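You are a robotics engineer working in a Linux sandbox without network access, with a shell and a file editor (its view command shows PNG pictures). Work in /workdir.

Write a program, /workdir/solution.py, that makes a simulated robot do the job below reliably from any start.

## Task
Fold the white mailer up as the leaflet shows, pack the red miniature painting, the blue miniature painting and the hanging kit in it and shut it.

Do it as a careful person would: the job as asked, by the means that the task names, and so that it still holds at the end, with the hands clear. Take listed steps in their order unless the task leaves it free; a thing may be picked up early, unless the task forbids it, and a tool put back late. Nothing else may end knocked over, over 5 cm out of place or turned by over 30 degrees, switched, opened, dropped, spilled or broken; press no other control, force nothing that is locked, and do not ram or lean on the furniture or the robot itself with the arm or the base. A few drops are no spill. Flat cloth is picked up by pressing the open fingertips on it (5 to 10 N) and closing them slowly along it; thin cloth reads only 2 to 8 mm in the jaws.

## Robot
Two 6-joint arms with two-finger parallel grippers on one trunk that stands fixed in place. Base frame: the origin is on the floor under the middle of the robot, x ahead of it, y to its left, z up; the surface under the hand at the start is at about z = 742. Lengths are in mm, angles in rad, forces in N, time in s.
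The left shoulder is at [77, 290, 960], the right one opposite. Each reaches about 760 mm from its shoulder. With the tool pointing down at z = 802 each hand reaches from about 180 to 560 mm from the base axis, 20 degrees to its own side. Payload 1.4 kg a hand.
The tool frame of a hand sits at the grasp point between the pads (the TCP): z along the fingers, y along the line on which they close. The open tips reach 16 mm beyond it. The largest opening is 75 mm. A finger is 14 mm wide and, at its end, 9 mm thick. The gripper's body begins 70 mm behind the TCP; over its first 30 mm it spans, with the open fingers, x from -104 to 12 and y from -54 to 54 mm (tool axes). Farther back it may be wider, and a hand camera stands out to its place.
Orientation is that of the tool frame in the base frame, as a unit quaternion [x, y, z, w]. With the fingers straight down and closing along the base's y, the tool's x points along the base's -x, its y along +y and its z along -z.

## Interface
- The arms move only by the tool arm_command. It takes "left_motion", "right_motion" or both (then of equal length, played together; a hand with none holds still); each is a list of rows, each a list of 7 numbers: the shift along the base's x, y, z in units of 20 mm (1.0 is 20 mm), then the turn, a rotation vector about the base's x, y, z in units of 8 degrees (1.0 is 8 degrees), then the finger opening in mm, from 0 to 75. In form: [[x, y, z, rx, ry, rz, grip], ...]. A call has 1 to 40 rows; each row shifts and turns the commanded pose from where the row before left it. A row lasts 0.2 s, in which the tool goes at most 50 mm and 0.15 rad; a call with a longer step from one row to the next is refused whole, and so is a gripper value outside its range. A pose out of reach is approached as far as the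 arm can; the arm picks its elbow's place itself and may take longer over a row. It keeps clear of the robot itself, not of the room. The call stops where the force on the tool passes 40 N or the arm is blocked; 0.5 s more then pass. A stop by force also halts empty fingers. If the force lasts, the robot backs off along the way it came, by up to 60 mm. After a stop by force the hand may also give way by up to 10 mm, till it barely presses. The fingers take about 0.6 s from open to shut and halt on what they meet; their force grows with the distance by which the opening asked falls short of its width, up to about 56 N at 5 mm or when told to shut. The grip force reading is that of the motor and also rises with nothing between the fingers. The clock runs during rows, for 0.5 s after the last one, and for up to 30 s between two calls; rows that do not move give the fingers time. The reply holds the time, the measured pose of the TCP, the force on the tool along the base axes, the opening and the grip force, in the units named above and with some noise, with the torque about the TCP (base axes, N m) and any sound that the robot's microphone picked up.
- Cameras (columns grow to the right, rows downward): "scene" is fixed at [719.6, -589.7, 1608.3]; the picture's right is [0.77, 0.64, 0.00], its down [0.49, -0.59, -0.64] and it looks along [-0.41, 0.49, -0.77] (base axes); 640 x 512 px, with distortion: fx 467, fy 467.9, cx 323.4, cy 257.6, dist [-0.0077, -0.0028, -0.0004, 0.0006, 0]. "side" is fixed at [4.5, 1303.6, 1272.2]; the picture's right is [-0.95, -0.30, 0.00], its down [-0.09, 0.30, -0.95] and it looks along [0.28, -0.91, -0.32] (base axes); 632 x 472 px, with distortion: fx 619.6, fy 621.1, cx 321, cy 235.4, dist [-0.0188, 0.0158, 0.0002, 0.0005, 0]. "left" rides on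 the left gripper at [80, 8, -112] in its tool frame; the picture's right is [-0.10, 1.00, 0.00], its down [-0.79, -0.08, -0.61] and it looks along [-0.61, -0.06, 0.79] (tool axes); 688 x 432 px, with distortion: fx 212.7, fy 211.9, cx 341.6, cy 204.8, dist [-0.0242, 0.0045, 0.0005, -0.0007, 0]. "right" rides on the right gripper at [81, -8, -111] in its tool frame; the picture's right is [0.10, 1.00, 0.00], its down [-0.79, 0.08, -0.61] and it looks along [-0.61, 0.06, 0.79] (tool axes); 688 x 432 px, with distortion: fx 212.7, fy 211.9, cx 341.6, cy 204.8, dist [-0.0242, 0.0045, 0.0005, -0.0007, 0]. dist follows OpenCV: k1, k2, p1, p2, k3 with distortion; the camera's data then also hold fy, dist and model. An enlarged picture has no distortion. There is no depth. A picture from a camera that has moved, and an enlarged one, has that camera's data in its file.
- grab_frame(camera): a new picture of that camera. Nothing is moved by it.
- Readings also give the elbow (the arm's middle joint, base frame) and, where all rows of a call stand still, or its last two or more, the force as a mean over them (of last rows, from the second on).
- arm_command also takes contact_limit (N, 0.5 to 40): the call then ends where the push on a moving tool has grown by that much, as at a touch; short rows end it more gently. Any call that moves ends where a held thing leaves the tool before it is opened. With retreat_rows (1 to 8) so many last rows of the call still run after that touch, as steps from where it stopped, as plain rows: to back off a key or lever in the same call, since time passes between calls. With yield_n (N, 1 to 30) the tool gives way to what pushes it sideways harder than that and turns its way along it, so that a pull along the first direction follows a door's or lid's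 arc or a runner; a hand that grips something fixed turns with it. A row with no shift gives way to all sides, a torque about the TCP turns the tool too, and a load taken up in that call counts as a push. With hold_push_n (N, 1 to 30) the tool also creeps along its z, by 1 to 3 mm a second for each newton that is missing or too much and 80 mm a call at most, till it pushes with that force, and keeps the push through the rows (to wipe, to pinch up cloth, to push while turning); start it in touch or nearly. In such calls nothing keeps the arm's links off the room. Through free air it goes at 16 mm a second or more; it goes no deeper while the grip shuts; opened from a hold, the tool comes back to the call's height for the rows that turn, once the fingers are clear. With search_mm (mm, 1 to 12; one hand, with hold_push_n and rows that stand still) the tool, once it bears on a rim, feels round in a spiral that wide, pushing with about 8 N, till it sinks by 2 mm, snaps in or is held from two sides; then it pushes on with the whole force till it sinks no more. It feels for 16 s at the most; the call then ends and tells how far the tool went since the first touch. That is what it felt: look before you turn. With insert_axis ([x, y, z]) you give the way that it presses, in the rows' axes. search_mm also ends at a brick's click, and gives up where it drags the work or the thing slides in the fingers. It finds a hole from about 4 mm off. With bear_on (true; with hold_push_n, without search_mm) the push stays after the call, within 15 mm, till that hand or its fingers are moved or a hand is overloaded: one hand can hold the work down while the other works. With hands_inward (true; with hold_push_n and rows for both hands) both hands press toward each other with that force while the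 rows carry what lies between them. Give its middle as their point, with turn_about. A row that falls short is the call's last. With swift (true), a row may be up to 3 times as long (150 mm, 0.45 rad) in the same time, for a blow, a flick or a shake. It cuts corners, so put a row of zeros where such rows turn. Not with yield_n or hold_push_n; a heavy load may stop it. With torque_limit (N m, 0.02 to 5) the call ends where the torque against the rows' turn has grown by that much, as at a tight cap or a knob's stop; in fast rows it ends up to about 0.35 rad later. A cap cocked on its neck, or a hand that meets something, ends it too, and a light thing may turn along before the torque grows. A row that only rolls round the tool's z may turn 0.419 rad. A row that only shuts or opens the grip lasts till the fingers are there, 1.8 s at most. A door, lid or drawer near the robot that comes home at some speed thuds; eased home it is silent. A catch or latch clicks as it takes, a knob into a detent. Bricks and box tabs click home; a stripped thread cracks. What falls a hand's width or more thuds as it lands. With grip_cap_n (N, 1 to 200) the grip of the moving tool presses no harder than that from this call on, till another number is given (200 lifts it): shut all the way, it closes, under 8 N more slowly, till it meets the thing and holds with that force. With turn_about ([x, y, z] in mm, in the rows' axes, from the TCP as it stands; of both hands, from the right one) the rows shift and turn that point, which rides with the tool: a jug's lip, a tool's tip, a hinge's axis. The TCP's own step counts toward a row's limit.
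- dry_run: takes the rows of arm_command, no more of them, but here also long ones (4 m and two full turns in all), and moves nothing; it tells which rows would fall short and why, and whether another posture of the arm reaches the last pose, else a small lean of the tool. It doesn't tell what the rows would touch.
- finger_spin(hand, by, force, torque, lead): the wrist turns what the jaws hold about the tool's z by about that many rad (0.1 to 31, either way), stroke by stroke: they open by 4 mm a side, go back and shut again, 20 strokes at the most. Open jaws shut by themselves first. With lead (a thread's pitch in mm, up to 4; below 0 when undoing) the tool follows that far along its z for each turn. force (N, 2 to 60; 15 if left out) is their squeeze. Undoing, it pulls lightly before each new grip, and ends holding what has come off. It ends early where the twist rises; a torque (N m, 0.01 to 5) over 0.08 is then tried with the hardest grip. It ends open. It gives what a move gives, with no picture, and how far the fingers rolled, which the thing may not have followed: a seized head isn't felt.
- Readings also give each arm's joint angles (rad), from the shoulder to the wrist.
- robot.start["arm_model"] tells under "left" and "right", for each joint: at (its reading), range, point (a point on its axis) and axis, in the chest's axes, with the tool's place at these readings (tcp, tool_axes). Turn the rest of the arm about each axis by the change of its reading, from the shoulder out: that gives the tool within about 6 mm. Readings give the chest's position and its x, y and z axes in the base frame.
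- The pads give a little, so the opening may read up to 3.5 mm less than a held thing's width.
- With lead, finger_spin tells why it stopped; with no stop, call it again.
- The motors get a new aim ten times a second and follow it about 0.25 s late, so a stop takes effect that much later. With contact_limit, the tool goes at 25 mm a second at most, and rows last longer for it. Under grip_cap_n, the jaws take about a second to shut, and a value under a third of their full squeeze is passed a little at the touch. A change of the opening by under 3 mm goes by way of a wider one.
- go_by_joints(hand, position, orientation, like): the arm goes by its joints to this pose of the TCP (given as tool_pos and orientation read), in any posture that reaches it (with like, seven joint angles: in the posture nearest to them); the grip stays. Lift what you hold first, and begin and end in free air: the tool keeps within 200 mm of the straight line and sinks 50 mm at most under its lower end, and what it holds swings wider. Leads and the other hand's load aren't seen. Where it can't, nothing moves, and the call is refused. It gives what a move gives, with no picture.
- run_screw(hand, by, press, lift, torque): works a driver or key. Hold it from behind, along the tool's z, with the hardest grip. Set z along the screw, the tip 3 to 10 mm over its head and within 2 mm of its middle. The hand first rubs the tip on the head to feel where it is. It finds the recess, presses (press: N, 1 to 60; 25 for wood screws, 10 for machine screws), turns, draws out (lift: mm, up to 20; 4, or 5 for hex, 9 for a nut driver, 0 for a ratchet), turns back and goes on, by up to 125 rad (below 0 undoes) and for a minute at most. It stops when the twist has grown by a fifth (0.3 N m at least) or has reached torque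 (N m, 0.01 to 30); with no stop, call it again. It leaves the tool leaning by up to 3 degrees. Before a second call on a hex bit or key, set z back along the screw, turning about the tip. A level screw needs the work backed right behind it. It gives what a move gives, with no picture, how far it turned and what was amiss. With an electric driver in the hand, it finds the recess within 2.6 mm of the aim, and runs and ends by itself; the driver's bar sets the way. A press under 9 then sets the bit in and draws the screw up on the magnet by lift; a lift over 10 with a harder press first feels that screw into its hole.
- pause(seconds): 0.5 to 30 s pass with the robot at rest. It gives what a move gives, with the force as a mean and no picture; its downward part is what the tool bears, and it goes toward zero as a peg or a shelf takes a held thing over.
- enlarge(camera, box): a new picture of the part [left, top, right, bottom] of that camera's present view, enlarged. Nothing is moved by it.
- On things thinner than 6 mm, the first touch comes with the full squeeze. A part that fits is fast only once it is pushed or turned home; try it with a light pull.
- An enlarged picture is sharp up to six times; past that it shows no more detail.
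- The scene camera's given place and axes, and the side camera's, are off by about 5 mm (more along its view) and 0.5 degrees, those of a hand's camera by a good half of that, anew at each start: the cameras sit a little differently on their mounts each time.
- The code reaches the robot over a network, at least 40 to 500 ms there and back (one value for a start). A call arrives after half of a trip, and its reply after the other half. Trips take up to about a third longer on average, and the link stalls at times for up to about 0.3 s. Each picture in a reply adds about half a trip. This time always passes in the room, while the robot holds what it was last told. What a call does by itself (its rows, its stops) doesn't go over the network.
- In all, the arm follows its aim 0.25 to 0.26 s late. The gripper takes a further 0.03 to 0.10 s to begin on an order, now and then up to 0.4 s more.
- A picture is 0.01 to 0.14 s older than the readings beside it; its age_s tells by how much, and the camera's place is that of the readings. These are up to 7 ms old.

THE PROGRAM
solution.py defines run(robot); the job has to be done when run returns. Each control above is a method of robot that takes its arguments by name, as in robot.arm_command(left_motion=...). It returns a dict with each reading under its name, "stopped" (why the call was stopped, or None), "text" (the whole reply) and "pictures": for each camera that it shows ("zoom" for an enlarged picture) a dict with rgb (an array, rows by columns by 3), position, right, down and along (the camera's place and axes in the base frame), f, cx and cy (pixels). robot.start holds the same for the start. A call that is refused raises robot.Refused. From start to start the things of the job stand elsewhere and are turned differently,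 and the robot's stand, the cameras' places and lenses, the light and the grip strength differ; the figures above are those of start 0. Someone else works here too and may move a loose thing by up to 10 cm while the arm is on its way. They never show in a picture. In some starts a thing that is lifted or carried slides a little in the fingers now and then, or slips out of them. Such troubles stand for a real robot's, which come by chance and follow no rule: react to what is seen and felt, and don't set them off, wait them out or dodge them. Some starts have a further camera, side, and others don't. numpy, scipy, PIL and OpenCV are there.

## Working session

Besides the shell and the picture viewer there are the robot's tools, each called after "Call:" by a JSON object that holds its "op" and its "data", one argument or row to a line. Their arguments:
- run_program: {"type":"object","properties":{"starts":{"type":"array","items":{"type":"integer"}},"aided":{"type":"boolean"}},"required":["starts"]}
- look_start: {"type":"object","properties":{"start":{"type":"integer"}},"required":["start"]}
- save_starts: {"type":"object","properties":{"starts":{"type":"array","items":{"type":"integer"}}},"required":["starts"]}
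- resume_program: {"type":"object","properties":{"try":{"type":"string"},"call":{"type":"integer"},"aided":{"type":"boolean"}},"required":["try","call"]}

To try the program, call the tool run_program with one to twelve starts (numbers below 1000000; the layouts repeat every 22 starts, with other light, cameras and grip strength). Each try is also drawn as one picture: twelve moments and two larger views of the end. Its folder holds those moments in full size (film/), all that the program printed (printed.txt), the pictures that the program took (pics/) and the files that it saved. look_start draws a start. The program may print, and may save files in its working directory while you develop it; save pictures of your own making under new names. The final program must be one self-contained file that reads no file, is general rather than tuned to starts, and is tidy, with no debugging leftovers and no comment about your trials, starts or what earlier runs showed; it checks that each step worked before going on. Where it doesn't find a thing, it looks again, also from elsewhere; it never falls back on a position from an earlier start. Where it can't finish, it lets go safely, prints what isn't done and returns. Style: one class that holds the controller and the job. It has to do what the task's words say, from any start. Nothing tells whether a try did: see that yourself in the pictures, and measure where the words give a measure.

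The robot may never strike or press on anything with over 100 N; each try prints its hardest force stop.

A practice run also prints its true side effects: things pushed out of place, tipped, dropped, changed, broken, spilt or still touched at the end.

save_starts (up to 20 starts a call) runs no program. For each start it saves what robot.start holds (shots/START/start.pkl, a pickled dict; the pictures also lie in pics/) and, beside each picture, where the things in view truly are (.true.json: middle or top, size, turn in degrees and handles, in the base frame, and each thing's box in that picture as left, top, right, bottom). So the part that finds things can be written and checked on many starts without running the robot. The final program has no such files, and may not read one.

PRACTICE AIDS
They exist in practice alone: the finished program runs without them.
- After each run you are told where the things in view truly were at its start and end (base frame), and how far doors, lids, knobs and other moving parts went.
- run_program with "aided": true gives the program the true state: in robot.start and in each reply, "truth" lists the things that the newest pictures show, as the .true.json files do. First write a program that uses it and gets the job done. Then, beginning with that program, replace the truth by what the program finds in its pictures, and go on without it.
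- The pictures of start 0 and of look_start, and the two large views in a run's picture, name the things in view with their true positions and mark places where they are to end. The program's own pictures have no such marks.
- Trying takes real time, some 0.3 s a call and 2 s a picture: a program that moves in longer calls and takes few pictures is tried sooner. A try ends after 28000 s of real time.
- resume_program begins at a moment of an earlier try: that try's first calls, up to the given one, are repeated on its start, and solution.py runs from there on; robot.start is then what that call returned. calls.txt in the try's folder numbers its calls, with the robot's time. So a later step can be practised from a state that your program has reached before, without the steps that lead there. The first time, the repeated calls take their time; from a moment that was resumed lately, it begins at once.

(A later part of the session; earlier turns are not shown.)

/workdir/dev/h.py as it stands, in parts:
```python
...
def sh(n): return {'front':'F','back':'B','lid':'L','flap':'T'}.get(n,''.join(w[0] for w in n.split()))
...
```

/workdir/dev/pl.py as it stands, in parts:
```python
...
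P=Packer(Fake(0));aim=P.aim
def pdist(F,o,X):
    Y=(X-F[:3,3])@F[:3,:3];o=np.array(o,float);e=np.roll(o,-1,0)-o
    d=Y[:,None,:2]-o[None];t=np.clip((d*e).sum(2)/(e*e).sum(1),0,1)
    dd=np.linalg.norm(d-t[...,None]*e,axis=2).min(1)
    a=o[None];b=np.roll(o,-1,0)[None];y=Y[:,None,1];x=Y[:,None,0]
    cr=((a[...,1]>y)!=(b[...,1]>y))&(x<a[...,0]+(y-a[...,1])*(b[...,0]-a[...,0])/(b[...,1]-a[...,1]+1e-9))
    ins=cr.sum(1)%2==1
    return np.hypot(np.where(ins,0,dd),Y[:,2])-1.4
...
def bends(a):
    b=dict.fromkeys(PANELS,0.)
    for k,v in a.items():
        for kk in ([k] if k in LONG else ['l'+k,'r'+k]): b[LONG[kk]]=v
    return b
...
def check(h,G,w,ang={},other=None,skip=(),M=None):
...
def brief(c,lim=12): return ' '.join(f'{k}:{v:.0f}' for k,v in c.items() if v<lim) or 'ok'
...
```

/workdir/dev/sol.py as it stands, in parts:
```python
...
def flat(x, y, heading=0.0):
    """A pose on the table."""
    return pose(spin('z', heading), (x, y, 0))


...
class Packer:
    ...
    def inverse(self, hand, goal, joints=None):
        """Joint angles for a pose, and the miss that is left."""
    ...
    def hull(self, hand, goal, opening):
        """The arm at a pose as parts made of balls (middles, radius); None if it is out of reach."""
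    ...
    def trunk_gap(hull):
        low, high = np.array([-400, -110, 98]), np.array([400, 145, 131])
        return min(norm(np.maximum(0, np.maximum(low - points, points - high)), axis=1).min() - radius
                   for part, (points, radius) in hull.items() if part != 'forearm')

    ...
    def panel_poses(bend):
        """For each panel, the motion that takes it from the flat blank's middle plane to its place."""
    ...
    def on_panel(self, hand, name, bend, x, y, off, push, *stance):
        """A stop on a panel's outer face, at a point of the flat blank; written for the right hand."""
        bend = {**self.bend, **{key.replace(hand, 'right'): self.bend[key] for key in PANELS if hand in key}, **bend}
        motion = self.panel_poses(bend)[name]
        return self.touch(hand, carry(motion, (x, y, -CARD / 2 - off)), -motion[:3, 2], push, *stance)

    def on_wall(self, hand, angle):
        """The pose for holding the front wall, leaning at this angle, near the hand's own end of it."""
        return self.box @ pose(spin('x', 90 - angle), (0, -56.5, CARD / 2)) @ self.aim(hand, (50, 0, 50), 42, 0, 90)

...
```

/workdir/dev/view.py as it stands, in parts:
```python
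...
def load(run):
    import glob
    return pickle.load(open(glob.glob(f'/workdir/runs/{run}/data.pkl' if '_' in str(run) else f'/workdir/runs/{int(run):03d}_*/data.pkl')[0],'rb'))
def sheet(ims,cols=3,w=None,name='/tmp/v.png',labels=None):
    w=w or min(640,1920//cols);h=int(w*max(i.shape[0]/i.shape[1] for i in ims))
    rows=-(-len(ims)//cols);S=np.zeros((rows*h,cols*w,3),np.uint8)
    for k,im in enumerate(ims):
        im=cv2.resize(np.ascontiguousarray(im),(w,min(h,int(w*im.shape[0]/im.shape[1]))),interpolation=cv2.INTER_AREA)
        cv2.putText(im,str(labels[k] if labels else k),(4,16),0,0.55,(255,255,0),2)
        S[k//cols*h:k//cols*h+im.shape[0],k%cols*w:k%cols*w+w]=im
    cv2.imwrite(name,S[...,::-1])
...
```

```bash
cd /workdir; cat dev/h.py dev/pl.py dev/dp.py dev/lg.py dev/view.py dev/off.py dev/dry.py dev/mk.py; du -sh runs; df -h /workdir | tail -1; nproc; free -g
```

```text
import sys,os,glob,pickle,subprocess
sys.path.insert(0,'/workdir/dev')
from sol import *
np.set_printoptions(precision=1,suppress=True,linewidth=170)
NAMES={'front wall':'front','back wall':'back','lid flap':'flap','tuck flap':'flap','lid':'lid'}
def pname(n):
    n=n.replace('white mailer','').strip()
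    return NAMES.get(n,n.replace('outer wall','outer').replace('inner wall','inner').replace('wall top','top').replace('lid wing','wing'))
def sh(n): return {'front':'F','back':'B','lid':'L','flap':'T'}.get(n,''.join(w[0] for w in n.split()))
def room(t): return inv(ROOM)@pose(spin('z',t['yaw']),[*t['centre'][:2],742])
class Dev(Packer):
    clicks=0
    KEEP=('robot','out','pics','marks')
    def __init__(s,robot,resume=None):
        s.out=open('log.txt','w',buffering=1);sys.stdout=s.out;s.pics=[];s.marks={}
        if resume:
            run,name=resume;f=glob.glob(f'/workdir/runs/{run:03d}_*/marks.pkl' if isinstance(run,int) else f'/workdir/runs/{run}*/marks.pkl')[0]
            s.marks=pickle.load(open(f,'rb'));s.__dict__.update(pickle.loads(s.marks[name]));s.robot=robot
            if not isinstance(s.adrift,set): s.adrift=set(HANDS)
            old=dict(s.reading);s.reading.update({k:v for k,v in robot.start.items() if k!='pictures'})
            print('resumed',name,s.n,[norm(np.subtract(old[h+'_tool_pos'],s.reading[h+'_tool_pos'])).round(1) for h in HANDS])
            s.marks={k:v for k,v in s.marks.items() if pickle.loads(v)['n']<=s.n}
        else:
            super().__init__(robot);s.cams=list(robot.start['pictures']);s.n=0;s.tb=None;s.tang={}
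    def rebase(s,n):
        s.n=n;s.adrift=set(HANDS);s.grip={h:75 for h in HANDS};s.command={h:s.read_pose(h) for h in HANDS};s.look()
    def mark(s,name):
        s.marks[name]=pickle.dumps({k:v for k,v in s.__dict__.items() if k not in s.KEEP});print(f'== {name} call {s.n} t={s.reading["time"]}')
        pickle.dump(s.marks,open('marks.pkl','wb'))
    def call(s,control,**a):
        r=super().call(control,**a);s.n+=1;s.last=r if control!='grab_frame' else None
        extra=[l for l in r.get('text','').split('\n') if any(w in l for w in('sound','short by','hear','click','thud'))]
        if r.get('stopped') or extra: print('   !!',s.n,r.get('stopped'),extra)
        if r.get('truth'):
            t=r['truth'];s.seen={pname(x['name']):x['now'] for x in t if 'now' in x};s.tang.update(s.seen)
            for x in t:
                if x['name']=='white mailer': s.tb=room(x);s.tilt=x['tilt']
            s.things={x['name']:x for x in t}
        return r
    def picture(s,camera,tag=''):
        v=super().picture(camera)
        s.pics.append(dict({k:x for k,x in v.items() if k!='colour'},tag=tag or getattr(s,'tag',''),tb=s.tb,tang=dict(s.tang),seen=getattr(s,'seen',{}),things=getattr(s,'things',{}),box=s.box,bend=dict(s.bend),hands={h:(s.where(h),s.reading[h+'_width']) for h in HANDS}))
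        return v
    def note(s,*w):
        if len(w)==1 and isinstance(w[0],str):
            if getattr(s,'REP',1): s.rep(w[0])
            return s.see(w[0],**getattr(s,'K',dict(X=(0,0,60),size=560)))
        if len(w)==2 and isinstance(w[1],str) and w[1] in HANDS: return s.rep(w[0],[w[1]])
        print('  ',*[round(x,2) if isinstance(x,float) else x for x in w])
    def zoom(s,cam='scene',X=(40,0,50),size=400,tag=''):
        if not hasattr(s,'fixed'): s.fixed={}
        if cam not in s.fixed: s.fixed[cam]={k:x for k,x in Packer.picture(s,cam).items() if k not in('colour',)}
        p=s.fixed[cam];X=carry(s.box,X);u=s.project(p,X);w=size*p['f']/norm(X-p['pose'][:3,3])/2
        H,W=p['rgb'].shape[:2];h=w*H/W;u=np.clip(u,[w,h],[W-w,H-h])
        r=s.call('enlarge',camera=cam,box=[int(b) for b in(u[0]-w,u[1]-h,u[0]+w,u[1]+h)])
        s.pics.append(dict(rgb=list(r['pictures'].values())[0]['rgb'],tag=tag,camera=cam+'z'));s.tr(tag)
    def close_up(s,cam,tag):
        if not hasattr(s,'fixed'): s.fixed={}
        if cam not in s.fixed: s.fixed[cam]={k:x for k,x in Packer.picture(s,cam).items() if k not in('colour',)}
        p=s.fixed[cam];X=carry(s.box,(0,50,40));u=s.project(p,X);w=680*p['f']/norm(X-p['pose'][:3,3])/2
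        H,W=p['rgb'].shape[:2];h=w*H/W;u=np.clip(u,[w,h],[W-w,H-h])
        r=s.call('enlarge',camera=cam,box=[int(b) for b in(u[0]-w,u[1]-h,u[0]+w,u[1]+h)])
        v=dict(list(r['pictures'].values())[0],camera=cam)
        v['pose']=inv(ROOM)@pose(Rotation.from_matrix(np.array([v['right'],v['down'],v['along']]).T).as_matrix(),v['position'])
        s.pics.append(dict(v,tag=tag,tb=s.tb,tang=dict(s.tang),seen=getattr(s,'seen',{}),things=getattr(s,'things',{}),box=s.box,bend=dict(s.bend)))
    def tr(s,tag=''):
        if s.tb is None: return
        print(f'    #{len(s.pics)-1} {tag}',*[f'{sh(k)}={v:.0f}'+('' if k in s.seen else '?') for k,v in s.tang.items() if abs(v)>=1],'| dM',unflat(inv(s.box)@getattr(s,'gauge',np.eye(4))@s.tb),f'tilt{s.tilt}' if s.tilt else '')
    def see(s,tag='',cam='side',**k):
        if cam=='side' and 'side' not in getattr(s,'cams',['side']): cam='scene'
        if cam in('side','scene'): s.zoom(cam,tag=tag,**k)
        else: s.picture(cam,tag);s.tr(tag)
    def rep(s,tag='',hands=HANDS):
        o=[]
        for h in hands:
            P=inv(s.box)@s.where(h);R=(ROOM@s.box)[:3,:3].T
            o.append(f"{h[0]}:{carry(P,(0,0,16))} l{np.degrees(np.arctan2(-SIGN[h]*P[0,2],-P[2,2])):.0f} p{np.degrees(np.arcsin(P[1,2])):.0f} F{R@np.array(s.reading[h+'_ft_force'])} w{s.reading[h+'_width']}")
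        print(f"[{s.reading['time']:.0f}] {tag}",*o)
    def sync(s,cam='scene'):
        if not hasattr(s,'gauge'): s.gauge=s.box@inv(s.tb);return
        s.box=s.gauge@s.tb;s.box=flat(*unflat(s.box))
    def look(s,*a,**k):
        if getattr(s,'DATA',0):
            s.nl=getattr(s,'nl',0)+1
            for c in HANDS: s.picture(c,f'L{s.nl} rest')
            s.travel({h:(s.aim(h,(280,370,200),-12,0,65),75) for h in HANDS})
            for c in HANDS: s.picture(c,f'L{s.nl} look')
            for c in s.cams:
                if c not in HANDS: s.close_up(c,f'L{s.nl} zoom')
            s.rest()
        s.see('look',size=560);s.sync();s.bend.update({k:v for k,v in s.tang.items() if k in s.bend})
    def save(s):
        pickle.dump(dict(pics=s.pics,gauge=getattr(s,'gauge',None),errors=s.errors),open('data.pkl','wb'));s.out.flush()
def main(robot,job,resume=None,cls=Dev):
    d=cls(robot,resume)
    try: job(d)
    except Exception:
        import traceback;traceback.print_exc(file=d.out)
    finally: d.save()
def whole(d,first=None,last=None):
    S=d.steps();N=[f.__name__ for f in S]
    for f in S[N.index(first) if first else 0:N.index(last)+1 if last else None]:
        f();d.mark(f.__name__)
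        need={'front':{'front':35},'walls':{'front':75,'back':72},'right_end':{'right outer':84,'right inner':75,'right top':75},'left_end':{'left outer':84,'left inner':75,'left top':75},'right_wing':{'right wing':80},'creased':{'left wing':80,'flap':40}}.get(f.__name__,{})
        if not getattr(d,'DRY',0) and any(d.tang.get(k,0)<v for k,v in need.items()): print('ABORT',f.__name__);return
from t12 import *
from h import sh
P=Packer(Fake(0));aim=P.aim
def pdist(F,o,X):
    Y=(X-F[:3,3])@F[:3,:3];o=np.array(o,float);e=np.roll(o,-1,0)-o
    d=Y[:,None,:2]-o[None];t=np.clip((d*e).sum(2)/(e*e).sum(1),0,1)
    dd=np.linalg.norm(d-t[...,None]*e,axis=2).min(1)
    a=o[None];b=np.roll(o,-1,0)[None];y=Y[:,None,1];x=Y[:,None,0]
    cr=((a[...,1]>y)!=(b[...,1]>y))&(x<a[...,0]+(y-a[...,1])*(b[...,0]-a[...,0])/(b[...,1]-a[...,1]+1e-9))
    ins=cr.sum(1)%2==1
    return np.hypot(np.where(ins,0,dd),Y[:,2])-1.4
LONG={sh(k):k for k in PANELS}
def bends(a):
    b=dict.fromkeys(PANELS,0.)
    for k,v in a.items():
        for kk in ([k] if k in LONG else ['l'+k,'r'+k]): b[LONG[kk]]=v
    return b
CY=385
def check(h,G,w,ang={},other=None,skip=(),M=None):
    M=flat(0,CY) if M is None else M;H=P.hull(h,M@G,w)
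    if H is None:return {'ik':-1}
    q=P.inverse(h,M@G)[0];rg=P.chain[h]['range']
    F=P.panel_poses(bends(ang));out={'slab':P.trunk_gap(H)-18,'lim':np.degrees(np.minimum(q-rg[:,0],rg[:,1]-q).min()-.06)*3}
    H['fingers']=(carry(M@G,P.finger_points(w,4)),0)
    out['table']=min(p[:,2].min()-r for k,(p,r) in H.items() if k!='fingers')
    z=H['fingers'][0][:,2].min()
    if z<-2: out['tipz']=z
    for k in PANELS:
        if sh(k) in skip or abs(F[k][2,2]-1)<1e-6:continue
        d,j=min((pdist(M@F[k],PANELS[k][3],p).min()-r,j) for j,(p,r) in H.items());out[sh(k)+'/'+j[:3]]=d
    if other is not None:
        O=P.hull(OTHER[h],M@other[0],other[1]);out['oth']=-99 if O is None else P.gap(H,O)-15
    return out
def brief(c,lim=12): return ' '.join(f'{k}:{v:.0f}' for k,v in c.items() if v<lim) or 'ok'
def scan(f,a,b,ok=10):
    print('     '+''.join(f'{j:>10}' for j in b))
    for i in a:
        row=''
        for j in b:
            c=f(i,j);k=min(c,key=c.get);row+=f"{'.' if k=='ik' else 'ok' if c[k]>ok else k[:7]+str(round(c[k])):>10}"
        print(f'{i:>5}'+row)
from pl import *
import pl
from scipy.ndimage import maximum_filter
def dp(steps,axes,f,cap=22,size=3):
    """f(step,params)->dict of clearances; best path on a grid"""
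    shape=[len(a) for a in axes];C=[];W=[]
    for s in steps:
        c=np.zeros(shape);w={}
        for idx in np.ndindex(*shape):
            r=f(s,[a[i] for a,i in zip(axes,idx)]);c[idx]=-99 if 'ik' in r else min(r.values());w[idx]=r
        C.append(c);W.append(w)
    cost=[np.exp(-np.clip(c,-30,cap)/4) for c in C];acc=[cost[0]]
    for c in cost[1:]: acc.append(c-maximum_filter(-acc[-1],size,mode='nearest'))
    idx=np.unravel_index(acc[-1].argmin(),shape);path=[idx]
    for a in acc[-2::-1]:
        k=size//2;cand=[j for j in itertools.product(*[range(max(0,i-k),min(n,i+k+1)) for i,n in zip(idx,shape)])]
        idx=min(cand,key=lambda j:a[j]+1e-4*np.abs(np.subtract(j,idx)).sum());path.append(idx)
    for s,idx,w in zip(steps,path[::-1],W): print(s,[a[i] for a,i in zip(axes,idx)],brief(w[idx],cap))
def lead(G,name,bend,M):
    """how much farther from the panel the upper finger is than the tip"""
    X=carry(G,P.finger_points(0,5));X=X[carry(inv(G),X)[:,2]<-10]
    return pdist(P.panel_poses(bend)[name],PANELS[name][3],X).min()
"""lg.py run[_startN] [from-tag] [to-tag] [hand l|r|b|n] [angles,comma]: compact log"""
import sys,re,glob
a=sys.argv[1:]+['']*5
for f in sorted(glob.glob(f'/workdir/runs/{a[0]}{"" if "start" in a[0] else "_*"}/log.txt'),key=lambda f:int(re.search(r'start(\d+)',f)[1])):
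    print('#####',f.split('/')[3]);on=not a[1];prev={};pend='';hand=a[3] or 'n';want=a[4].split(',') if a[4] else None
    for l in open(f):
        l=l.rstrip()
        if l.startswith('=='):
            if on: print(l)
            if a[2] and l.startswith('== '+a[2]+' call'): break
            if a[1] and l.startswith('== '+a[1]+' call'): on=True
            continue
        if l.startswith('['):
            m=re.search(r' l:(.*) r:(.*)',l);pend=''
            if m and hand!='n': pend=re.sub(r'\s+',' ',(' l:'+m[1] if hand in 'lb' else '')+(' r:'+m[2] if hand in 'rb' else '')).replace('[ ','[')
            continue
        m=re.match(r'\s+#(\d+) (.*?) ?((?:[a-zA-Z]+=-?\d+\?? )*)\| dM \[(.*?)\] ?(.*)',l)
        if m:
            now={k:v for k,v in re.findall(r'([a-zA-Z]+)=(-?\d+)',m[3])}
            ch=[f'{k}={now.get(k,0)}' for k in {**prev,**now} if (k in want if want else abs(int(now.get(k,0))-int(prev.get(k,0)))>1)]
            prev={k:(v if abs(int(v)-int(prev.get(k,0)))>1 else prev.get(k,0)) for k,v in now.items()}
            d=[round(float(x)) for x in m[4].split()]
            if on: print(f'#{m[1]} {m[2]}',*ch,*([f'd{d}'.replace(' ','')] if max(map(abs,d))>1 else []),m[5],pend)
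            pend='';continue
        if on and not l.startswith(('  File','    ','Traceback')) or on and '!!' in l: print(re.sub(r'\s+',' ',l)[:170])
import sys; sys.path.insert(0,'/workdir/dev')
from lib import *
def load(run):
    import glob
    return pickle.load(open(glob.glob(f'/workdir/runs/{run}/data.pkl' if '_' in str(run) else f'/workdir/runs/{int(run):03d}_*/data.pkl')[0],'rb'))
def sheet(ims,cols=3,w=None,name='/tmp/v.png',labels=None):
    w=w or min(640,1920//cols);h=int(w*max(i.shape[0]/i.shape[1] for i in ims))
    rows=-(-len(ims)//cols);S=np.zeros((rows*h,cols*w,3),np.uint8)
    for k,im in enumerate(ims):
        im=cv2.resize(np.ascontiguousarray(im),(w,min(h,int(w*im.shape[0]/im.shape[1]))),interpolation=cv2.INTER_AREA)
        cv2.putText(im,str(labels[k] if labels else k),(4,16),0,0.55,(255,255,0),2)
        S[k//cols*h:k//cols*h+im.shape[0],k%cols*w:k%cols*w+w]=im
    cv2.imwrite(name,S[...,::-1])
if __name__=='__main__':
    D=load(sys.argv[1]);P=D['pics']
    idx=list(range(len(P)))
    if len(sys.argv)>2 and sys.argv[2]!='all':
        a=sys.argv[2]
        idx=eval('idx['+a+']') if ':' in a else ([int(x) for x in a.split(',')] if a[0] in '-0123456789' else [i for i in idx if a in P[i]['tag'] or a==P[i].get('cam',P[i].get('camera'))])
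    idx=[i for i in idx if i<len(P)]
    cols=int(sys.argv[3]) if len(sys.argv)>3 else 3
    sheet([P[i]['rgb'] for i in idx],cols,int(sys.argv[4]) if len(sys.argv)>4 else None,labels=[f"{i} {P[i]['tag']}" for i in idx])
import sys; sys.path.insert(0,'/workdir/dev')
from sol import *
import pickle
np.set_printoptions(precision=1,suppress=True,linewidth=170)
LAY=dict(enumerate([(20,410,-65),(-16,373,-11),(37,421,39),(122,451,98),(7,469,1),(175,412,73),(86,425,3),(31,417,-56),(-11,463,-49),(39,394,-8),(-164,415,-41),(-12,418,-14),(36,367,144),(42,454,-50),(-118,402,82),(68,415,22),(49,402,-45),(-80,456,61),(-9,413,5),(56,489,-34),(53,463,-29),(56,391,14)]))
def offline(n):
    class R: start=pickle.load(open(f'/workdir/shots/{n}/start.pkl','rb'))
    p=Packer(R());p.box=flat(*LAY[n%22]);return p
"""offline check of solution.py's job"""
import sys; sys.path.insert(0,'/workdir/dev'); sys.path.insert(0,'/workdir')
import h,os
from h import *
from pl import pdist
os.makedirs('/tmp/dry',exist_ok=True);os.chdir('/tmp/dry')
class R:
    start={}
def dry(cls):
  class Dry(cls):
    def __init__(s,robot,resume=None):
        out=sys.stdout;super().__init__(robot,resume);sys.stdout=s.out=out;s.T=0
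    def play(s,stops,step=30,turn=.13,**o):
        rows={k:[r for r,_ in s.rows(k,p,step,turn)] for k,p in stops.items()};worst={}
        n=max(map(len,rows.values()));s.T+=n*.2+.9
        for i in range(n):
            for k,p in rows.items():
                if i<len(p):
                    r=p[i];tw,sf=np.radians(r[3:6])*8@ROOM[:3,:3],20*np.array(r[:3])@ROOM[:3,:3]
                    s.command[k]=pose(rot(tw)@s.command[k][:3,:3],s.command[k][:3,3]+sf);s.grip[k]=r[6]
            if i%2 and i<n-1: continue
            H={k:s.hull(k,s.command[k],s.grip[k]) for k in HANDS};c={}
            for k in rows:
                if H[k] is None: c[k+' ik']=-99
                else:
                    c[k+' slab']=s.trunk_gap(H[k])-18
                    c[k+' leaflet']=min((np.hypot(np.maximum(0,p[:,0]+130),np.maximum(0,585+np.maximum(p[:,2],0)*.2-p[:,1]))-r).min() for p,r in H[k].values())-10
            if all(H.values()): c['arms']=s.gap(*H.values())-45
            for k,v in c.items():
                if v<worst.get(k,(0,))[0]: worst[k]=(round(v),f'{i+1}/{n}')
        if worst:
            import traceback;print('  DRY',[f'{f.name}:{f.lineno}' for f in traceback.extract_stack() if f.name not in('<module>','main','play','move','run')][-3:],worst)
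        for k in rows:
            P=ROOM@s.command[k];s.reading[k+'_tool_pos']=P[:3,3];s.reading[k+'_orientation']=Rotation.from_matrix(P[:3,:3]).as_quat()
            q=np.zeros(7);q[JOINTS]=s.inverse(k,s.command[k])[0];s.reading[k+'_joint angles']=q;s.reading[k+'_width']=max(2.6,s.grip[k])
        return True
    def call(s,*a,**k): return {'text':'','stopped':None}
    def see(s,*a,**k): pass
    rep=tr=sync=mark=save=picture=look=note=see
  return Dry
import solution
def main(robot,job,resume=None,cls=Dev):
    d=dry(cls)(robot,resume);d.DRY=True
    job(d);print('dry ok, seconds',round(d.T))
if __name__=='__main__':
    solution.main=main;solution.run(R())
import glob
src=''.join(open(f).read() for f in sorted(glob.glob('/workdir/src/*.py')))
open('/workdir/dev/sol.py','w').write(src)
4.5G	runs
/dev/vda        252G  6.2G   75G   8% /
2
               total        used        free      shared  buff/cache   available
Mem:               3           0           3           0           0           3
Swap:              0           0           0
```

```bash
cd /workdir/dev; cat t12.py; cat > t30.py <<'E'
from pl import *
steps=((-20,12,54,0,5),(10,14,52,12,0),(30,20,51,26,-18),(60,23,39,40,-22),(90,23,35,45,-21),(120,22,16,46,-4),(145,20,11,45,2),(160,20,12,45,0))
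def at(st,B=84,force=1):
    angle,height,*stance=st
    P.bend=bends({'B':B,'F':87})
    stop=P.on_panel('right','right back ear',{'right back ear':angle},131,56.5+height,0,force*(0.8+angle/75),*stance)
    return stop._replace(push=stop.push+(0,0,force*np.interp(angle,(0,30,90,140),(0,1,1,0))))
for B0 in (78,86):
  print('B0',B0)
  for a,b in zip(steps,steps[1:]):
    for s in (0,.33,.67):
        st=np.array(a)+s*(np.array(b)-a)
        G=at(st,B0).pose
        print(st,*[ ' | '+brief(check('right',G,0,{'B':B,'F':87,'fe':-30},skip=('rbe',)),18) for B in (B0-8,B0,B0+5)])
E
python3 t30.py; python3 lg.py 086 '' '' r | head -20; python3 lg.py 084 standard 'right ears' n B,rbe,rw,F | grep -E '#####|grabbed|back ear|look'
```

```text
from sol import *
import pickle,json,glob,time,sys
np.set_printoptions(precision=2,suppress=True,linewidth=170)
class Fake:
    def __init__(s,n): s.start=pickle.load(open(f'/workdir/shots/{n}/start.pkl','rb'))
    def grab_frame(s,camera): return {'pictures':{camera:s.start['pictures'][camera]}}
def truth(s):
    th={}
    for f in glob.glob(f'/workdir/shots/{s}/pics/*.true.json'):
        for t in json.load(open(f))['things']: th[t['name']]=t
    return th
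def room(t): return inv(ROOM)@pose(spin('z',t['yaw']),[*t['centre'][:2],742])
if __name__=='__main__':
  for n in range(0,40):
    P=Packer(Fake(n));V=[P.picture(c) for c in('left','right','scene')];t=time.time()
    P.box,sc=P.search_blank(V);M=room(truth(n)['white mailer']);e0=unflat(P.box)-unflat(M)
    F=[P.fit_camera(v) for v in V[:2]]
    S=[(v,*f) for v,f in zip(V,F) if f]
    r=P.fit_errors(S) if S else None
    print(n,round(sc,2),e0,len(S),r,unflat(P.box)-unflat(M),round(time.time()-t,1))
B0 78
[-20  12  54   0   5]  | table:16  | table:16  | table:16
[-10.1  12.7  53.3   4.    3.3]  | table:18  | table:18  | table:18
[ 0.1 13.3 52.7  8.   1.6]  | ok  | ok  | ok
[10 14 52 12  0]  | ok  | ok  | ok
[16.6 16.  51.7 16.6 -5.9]  | ok  | ok  | ok
[ 23.4  18.   51.3  21.4 -12.1]  | ok  | ok  | ok
[ 30  20  51  26 -18]  | ok  | ok  | ok
[ 39.9  21.   47.   30.6 -19.3]  | ok  | ok  | ok
[ 50.1  22.   43.   35.4 -20.7]  | ok  | ok  | ok
[ 60  23  39  40 -22]  | ok  | ok  | ok
[ 69.9  23.   37.7  41.6 -21.7]  | ok  | ok  | ok
[ 80.1  23.   36.3  43.4 -21.3]  | ok  | ok  | ok
[ 90  23  35  45 -21]  | ok  | ok  | ok
[ 99.9  22.7  28.7  45.3 -15.4]  | ok  | ok  | ok
[110.1  22.3  22.3  45.7  -9.6]  | F/bod:16 rfe/bod:17  | F/bod:16 rfe/bod:17  | F/bod:16 rfe/bod:17
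[120  22  16  46  -4]  | F/bod:12 rfe/bod:13  | F/bod:12 rfe/bod:13  | F/bod:12 rfe/bod:13
[128.2  21.3  14.3  45.7  -2. ]  | F/bod:9 rfe/bod:11  | F/bod:9 rfe/bod:11  | F/bod:9 rfe/bod:11
[136.8  20.7  12.7  45.3   0. ]  | F/bod:9 rfe/bod:10  | F/bod:9 rfe/bod:10  | F/bod:9 rfe/bod:10
[145  20  11  45   2]  | F/bod:12 rfe/bod:14  | F/bod:12 rfe/bod:14  | F/bod:12 L/fin:17 rfe/bod:14 rw/fin:16
[149.9  20.   11.3  45.    1.3]  | F/bod:13 rfe/bod:15  | F/bod:13 rfe/bod:15  | F/bod:13 B/fin:18 L/fin:14 rfe/bod:15 rw/fin:13
[155.1  20.   11.7  45.    0.7]  | F/bod:14 rfe/bod:15  | F/bod:14 B/fin:16 rfe/bod:15  | F/bod:14 B/fin:15 L/fin:11 rfe/bod:15 rw/fin:10
B0 86
[-20  12  54   0   5]  | ok  | ok  | ok
[-10.1  12.7  53.3   4.    3.3]  | ok  | ok  | ok
[ 0.1 13.3 52.7  8.   1.6]  | ok  | ok  | ok
[10 14 52 12  0]  | ok  | ok  | ok
[16.6 16.  51.7 16.6 -5.9]  | ok  | ok  | ok
[ 23.4  18.   51.3  21.4 -12.1]  | ok  | ok  | ok
[ 30  20  51  26 -18]  | ok  | ok  | ok
[ 39.9  21.   47.   30.6 -19.3]  | ok  | ok  | ok
[ 50.1  22.   43.   35.4 -20.7]  | ok  | ok  | ok
[ 60  23  39  40 -22]  | ok  | ok  | ok
[ 69.9  23.   37.7  41.6 -21.7]  | ok  | ok  | ok
[ 80.1  23.   36.3  43.4 -21.3]  | ok  | ok  | ok
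[ 90  23  35  45 -21]  | ok  | ok  | ok
[ 99.9  22.7  28.7  45.3 -15.4]  | rfe/bod:17  | rfe/bod:17  | rfe/bod:17 rw/fin:13
[110.1  22.3  22.3  45.7  -9.6]  | F/bod:10 rfe/bod:11  | F/bod:10 rfe/bod:11  | F/bod:10 rfe/bod:11 rw/fin:11
[120  22  16  46  -4]  | F/bod:6 rfe/bod:7  | F/bod:6 rfe/bod:7  | F/bod:6 rfe/bod:7 rw/fin:12
[128.2  21.3  14.3  45.7  -2. ]  | F/bod:3 rfe/bod:4  | F/bod:3 rfe/bod:4  | F/bod:3 L/fin:10 rfe/bod:4 rw/fin:10
[136.8  20.7  12.7  45.3   0. ]  | F/bod:3 rfe/bod:4  | F/bod:3 rfe/bod:4 rw/fin:18  | F/bod:3 L/fin:7 rfe/bod:4 rw/fin:7
[145  20  11  45   2]  | F/bod:8 rfe/bod:10  | F/bod:8 L/fin:13 rfe/bod:10 rw/fin:12  | F/bod:8 L/fin:2 rfe/bod:10 rw/fin:1
[149.9  20.   11.3  45.    1.3]  | F/bod:10 rfe/bod:11  | F/bod:10 L/fin:10 rfe/bod:11 rw/fin:9  | F/bod:10 L/fin:-1 rfe/bod:11 rw/fin:-1
[155.1  20.   11.7  45.    0.7]  | F/bod:10 rfe/bod:12  | F/bod:10 B/fin:17 L/fin:7 rfe/bod:12 rw/fin:6  | F/bod:10 B/fin:15 L/fin:-1 rfe/bod:12 rw/fin:-1
##### 086_start24
resumed standard 201 [np.float64(0.2), np.float64(0.8)]
#0 grabbed lfe=-16 F=87 rfe=-16 lbe=-21 B=82 rbe=-21 d[3,0,0]   r:[290.1 -58. 207.3] l0 p0 F[-0.8 1.5 -0.8] w74.9
#1 back ear over F=90 B=62 rbe=146 rw=103 d[-6,6,3] tilt2  r:[59.6 52.3 26.7] l12 p48 F[2.7 -3.7 2.2] w0.0
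#2 back ear set F=88 lbe=-18 B=72 rbe=85 d[-5,5,3]   r:[148.3 -41.4 82.7] l35 p45 F[-2.3 2.2 -4.5] w0.0
#3 front ear over F=86 rfe=-10 d[-18,21,5]   r:[66.7 -56. 34.8] l42 p0 F[3.4 -3.4 4.7] w0.5
#4 front ear set F=84 rfe=-8 d[-20,27,4]   r:[197.6 -30.1 124. ] l45 p-1 F[-2.1 -6.8 -0.7] w74.9
#5 nudged rw=59 d[-18,26,4]   r:[190.3 94.9 137.7] l50 p8 F[-1.2 -3.7 0.1] w0.1
== right ears call 230 t=516.3
#6 down F=87 rfe=-11 B=76 lo=3 li=2 ro=10 rt=7 ri=6 d[7,4,0] tilt3  r:[215.7 -4.5 16.2] l56 p22 F[2.2 0.9 -2. ] w0.1
#7 up rfe=-48 B=79 ro=83 rt=15 rbe=88 rw=93 d[6,5,0] tilt3  r:[130.3 -2.9 99.1] l23 p23 F[6.1 -5.4 2.9] w54.6
#8 side 15 rfe=-64 ro=90 ri=4 rbe=90 rw=116 d[6,5,0] tilt3  r:[118.3 -3.3 97.4] l23 p22 F[6. 1.8 6.4] w54.4
#9 side 32 rfe=-72 ro=92 rt=31 ri=11 rbe=99 rw=142 d[5,5,0] tilt2  r:[105.9 -5.7 90.2] l21 p22 F[5.7 0.2 4.1] w54.4
#10 side 55 B=75 rt=53 rbe=101 rw=103 d[5,4,0] tilt2  r:[101.2 -5.5 86.4] l13 p22 F[3.2 -0.5 2.5] w54.7
#11 side 80 rt=64 ri=15 rbe=104 rw=119 d[5,4,0] tilt2  r:[99.9 -5.6 83.3] l5 p22 F[5.2 -2.2 4.8] w54.6
#12 side 100 lo=0 rt=69 ri=22 rbe=108 rw=127 d[3,4,0]   r:[99.7 -5.9 76.5] l0 p22 F[4. 0.1 7.3] w54.6
#13 side 118 F=85 rt=67 ri=32 rw=130 d[3,4,0]   r:[101. -5.8 75.5] l-3 p22 F[2.2 -0.8 12.8] w54.6
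#14 side 137 rfe=-58 ro=88 rt=59 ri=68 rbe=89 rw=133 d[3,4,0]   r:[101.5 -3.8 65.1] l-2 p23 F[-0.1 -2.8 11.7] w51.7
#15 side 157 rt=57 ri=72 L=4 rw=140 d[3,4,0]   r:[90.1 1.9 60.3] l-0 p24 F[0.6 -5. 10.9] w37.8
== right rolled call 254 t=574.6
##### 084_start22
#86 grabbed rbe=-20 B=82 F=91  
#87 back ear over rbe=168 B=74 F=91  
#88 back ear set rbe=97 B=74 F=91  
##### 084_start23
##### 084_start24
#74 grabbed F=90 B=80 rbe=-21 d[0,-3,0]  
#75 back ear over F=92 B=74 rbe=163 d[-8,1,2]  
#76 back ear set F=92 B=74 rbe=95 d[-7,1,2]  
##### 084_start26
##### 084_start28
#90 grabbed F=90 B=82 rbe=-22  
#91 back ear over F=90 B=74 rbe=167  
#92 back ear set F=90 B=75 rbe=97  
##### 084_start32
##### 084_start34
#78 grabbed rbe=-21 B=82 F=90  
#79 back ear over rbe=170 B=74 F=90  
#80 back ear set rbe=98 B=75 F=90  
##### 084_start40
```

```bash
cd /workdir/dev; cat > t31.py <<'E'
from pl import *
import sys
FA=float(sys.argv[1]);M=flat(0,388);P.box=M
A=[-20,10,35,60,85,110,135,160]
X=np.array([(12,54,0,5),(14,52,12,0),(20,51,28,-18),(23,39,40,-22),(23,35,45,-21),(22,22,46,-10),(20,12,45,0),(20,12,45,0)],float)
O=P.hull('left',P.on_wall('left',FA),0)
cache={}
def panels(B):
    if B not in cache: cache[B]=P.panel_poses(bends({'B':B,'F':FA,'fe':-18}))
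    return cache[B]
def clear(a,st):
    P.bend=bends({'B':82,'F':FA})
    G=M@P.on_panel('right','right back ear',{'right back ear':a},131,56.5+st[0],0,0,*st[1:]).pose
    H=P.hull('right',G,0)
    if H is None: return {'ik':-30}
    q=P.inverse('right',G)[0];rg=P.chain['right']['range']
    out={'slab':P.trunk_gap(H)-10,'lim':np.degrees(np.minimum(q-rg[:,0],rg[:,1]-q).min()-.06)*3,'table':min(p[:,2].min()-r for k,(p,r) in H.items() if k!='fingers')+5,'oth':P.gap(H,O)-20}
    pts=np.concatenate([p for p,r in H.values()]);rs=np.concatenate([np.full(len(p),r) for p,r in H.values()])
    hi=round(np.interp(a,(-20,10,110,135,160),(88,97,97,86,78)))
    for B in (76,round((76+hi)/2),hi):
        for k in ('right wing',)+(('lid',) if B==hi else ()):
            out[f'{sh(k)}{B}']=(pdist(M@panels(B)[k],PANELS[k][3],pts)-rs).min()+(8 if a>138 else 0)
    for k in ('front','right front ear'): out[sh(k)]=(pdist(M@panels(76)[k],PANELS[k][3],pts)-rs).min()+4
    n=np.array([np.sin(np.radians(a)),np.cos(np.radians(a)),0]);out['lead']=25+100*(-G[:3,2]@n)
    return out
def seg(i,X):
    c=0
    for s in (0,.33,.67,1):
        a=A[i]+s*(A[i+1]-A[i]);st=X[i]+s*(X[i+1]-X[i])
        c+=sum(np.exp(-np.clip(v,-30,40)/5) for v in clear(a,st).values())*(.5 if s in(0,1) else 1)
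        c+=.004*max(0,st[0]-18)*abs(np.cos(np.radians(a)))+.02*max(0,12-st[0])**2
    return c+2e-4*((X[i+1]-X[i])**2).sum()
t=time.time()
for d in (6,6,4,3,2):
  for i in range(8):
    f=lambda X:sum(seg(j,X) for j in (i-1,i) if 0<=j<7)
    best=f(X)
    for k in range(4):
        for sg in (1,-1):
            moved=False
            while True:
                Y=X.copy();Y[i,k]+=sg*d;c=f(Y)
                if c<best-1e-4: X,best,moved=Y,c,True
                else: break
            if moved: break
print(FA,time.time()-t,sum(seg(j,X) for j in range(7)))
for i in range(8):
    print(A[i],X[i],brief(clear(A[i],X[i]),22))
    if i<7: print('       ',brief(clear((A[i]+A[i+1])/2,(X[i]+X[i+1])/2),22))
E
export OMP_NUM_THREADS=1 OPENBLAS_NUM_THREADS=1; python3 t31.py 87 > /tmp/a.txt & python3 t31.py 62 > /tmp/b.txt; wait; cat /tmp/a.txt /tmp/b.txt
```

```text
87.0 87.69201970100403 1.7147151757433705
-20 [ 16.  54. -12.   8.] lead:17
        ok
10 [16. 55.  2.  0.] ok
        ok
35 [17. 53. 18. -9.] ok
        ok
60 [ 19.  50.  29. -14.] ok
        ok
85 [ 24.  52.  38. -15.] ok
        ok
110 [ 32.  52.  46. -10.] lim:21 rw97:18 rfe:16
        rw92:7 rfe:15
135 [40. 43. 49.  3.] rw86:19 F:19 rfe:15
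        F:19 rfe:18
160 [35. 36. 44.  6.] rw78:22
62.0 87.08985614776611 1.0010484558204875
-20 [ 16.  54. -12.   8.] lead:17
        ok
10 [18. 55.  2.  0.] ok
        ok
35 [17. 53. 18. -8.] ok
        ok
60 [ 18.  48.  32. -15.] ok
        ok
85 [ 22.  44.  45. -18.] ok
        ok
110 [ 20.  39.  52. -16.] rw97:17 rfe:17
        rw92:15 rfe:20
135 [ 17.  25.  49. -10.] ok
        F:21
160 [ 16.  18.  48. -11.] F:16
```

```bash
cd /workdir/dev; python3 - <<'E'
from view import *
import glob
for f in sorted(glob.glob('/workdir/runs/08[0-6]_*/data.pkl')):
    D=pickle.load(open(f,'rb'));P=D['pics']
    print(f.split('/')[3],len(P),sorted({p['tag'].split()[0] for p in P if p['tag'].startswith('L')},key=lambda s:int(s[1:]))[-1:], {p['camera'] for p in P})
E
python3 - <<'E'
import sys; sys.path.insert(0,'/workdir/dev')
from view import *
D=load('084_start22');P=D['pics']
idx=[i for i,p in enumerate(P) if p['tag'].startswith('L')]
print([(i,P[i]['tag'],P[i]['camera']) for i in idx][-14:])
I=idx[-12:]
sheet([P[i]['rgb'] for i in I],3,640,labels=[f"{i} {P[i]['tag']} {P[i]['camera']}" for i in I])
E
```

```text
080_start16 16 [] {'scenez'}
081_start0 211 ['L12'] {'scene', 'right', 'sidez', 'side', 'left'}
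081_start10 81 ['L7'] {'scene', 'right', 'sidez', 'side', 'left'}
081_start12 34 ['L1'] {'scene', 'right', 'sidez', 'side', 'left'}
081_start14 141 ['L7'] {'scene', 'right', 'sidez', 'side', 'left'}
081_start19 215 ['L12'] {'scene', 'right', 'sidez', 'side', 'left'}
081_start2 194 ['L11'] {'scene', 'right', 'sidez', 'side', 'left'}
081_start3 170 ['L9'] {'scene', 'right', 'sidez', 'side', 'left'}
081_start6 45 ['L1'] {'scene', 'right', 'sidez', 'side', 'left'}
082_start19 23 [] {'sidez'}
083_start0 0 [] set()
084_start22 120 ['L7'] {'scene', 'right', 'sidez', 'side', 'left'}
084_start23 39 ['L1'] {'scene', 'right', 'sidez', 'side', 'left'}
084_start24 108 ['L6'] {'scene', 'right', 'sidez', 'side', 'left'}
084_start26 51 ['L2'] {'scene', 'right', 'sidez', 'side', 'left'}
084_start28 124 ['L7'] {'scene', 'right', 'sidez', 'side', 'left'}
084_start32 74 ['L5'] {'scene', 'right', 'sidez', 'side', 'left'}
084_start34 112 ['L6'] {'scene', 'right', 'sidez', 'side', 'left'}
084_start40 67 ['L4'] {'scene', 'right', 'sidez', 'side', 'left'}
085_start23 1 [] {'left'}
086_start24 33 ['L6'] {'scene', 'right', 'sidez', 'side', 'left'}
[(76, 'L5 zoom', 'scene'), (77, 'L5 zoom', 'side'), (79, 'L6 rest', 'left'), (80, 'L6 rest', 'right'), (81, 'L6 look', 'left'), (82, 'L6 look', 'right'), (83, 'L6 zoom', 'scene'), (84, 'L6 zoom', 'side'), (113, 'L7 rest', 'left'), (114, 'L7 rest', 'right'), (115, 'L7 look', 'left'), (116, 'L7 look', 'right'), (117, 'L7 zoom', 'scene'), (118, 'L7 zoom', 'side')]
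```

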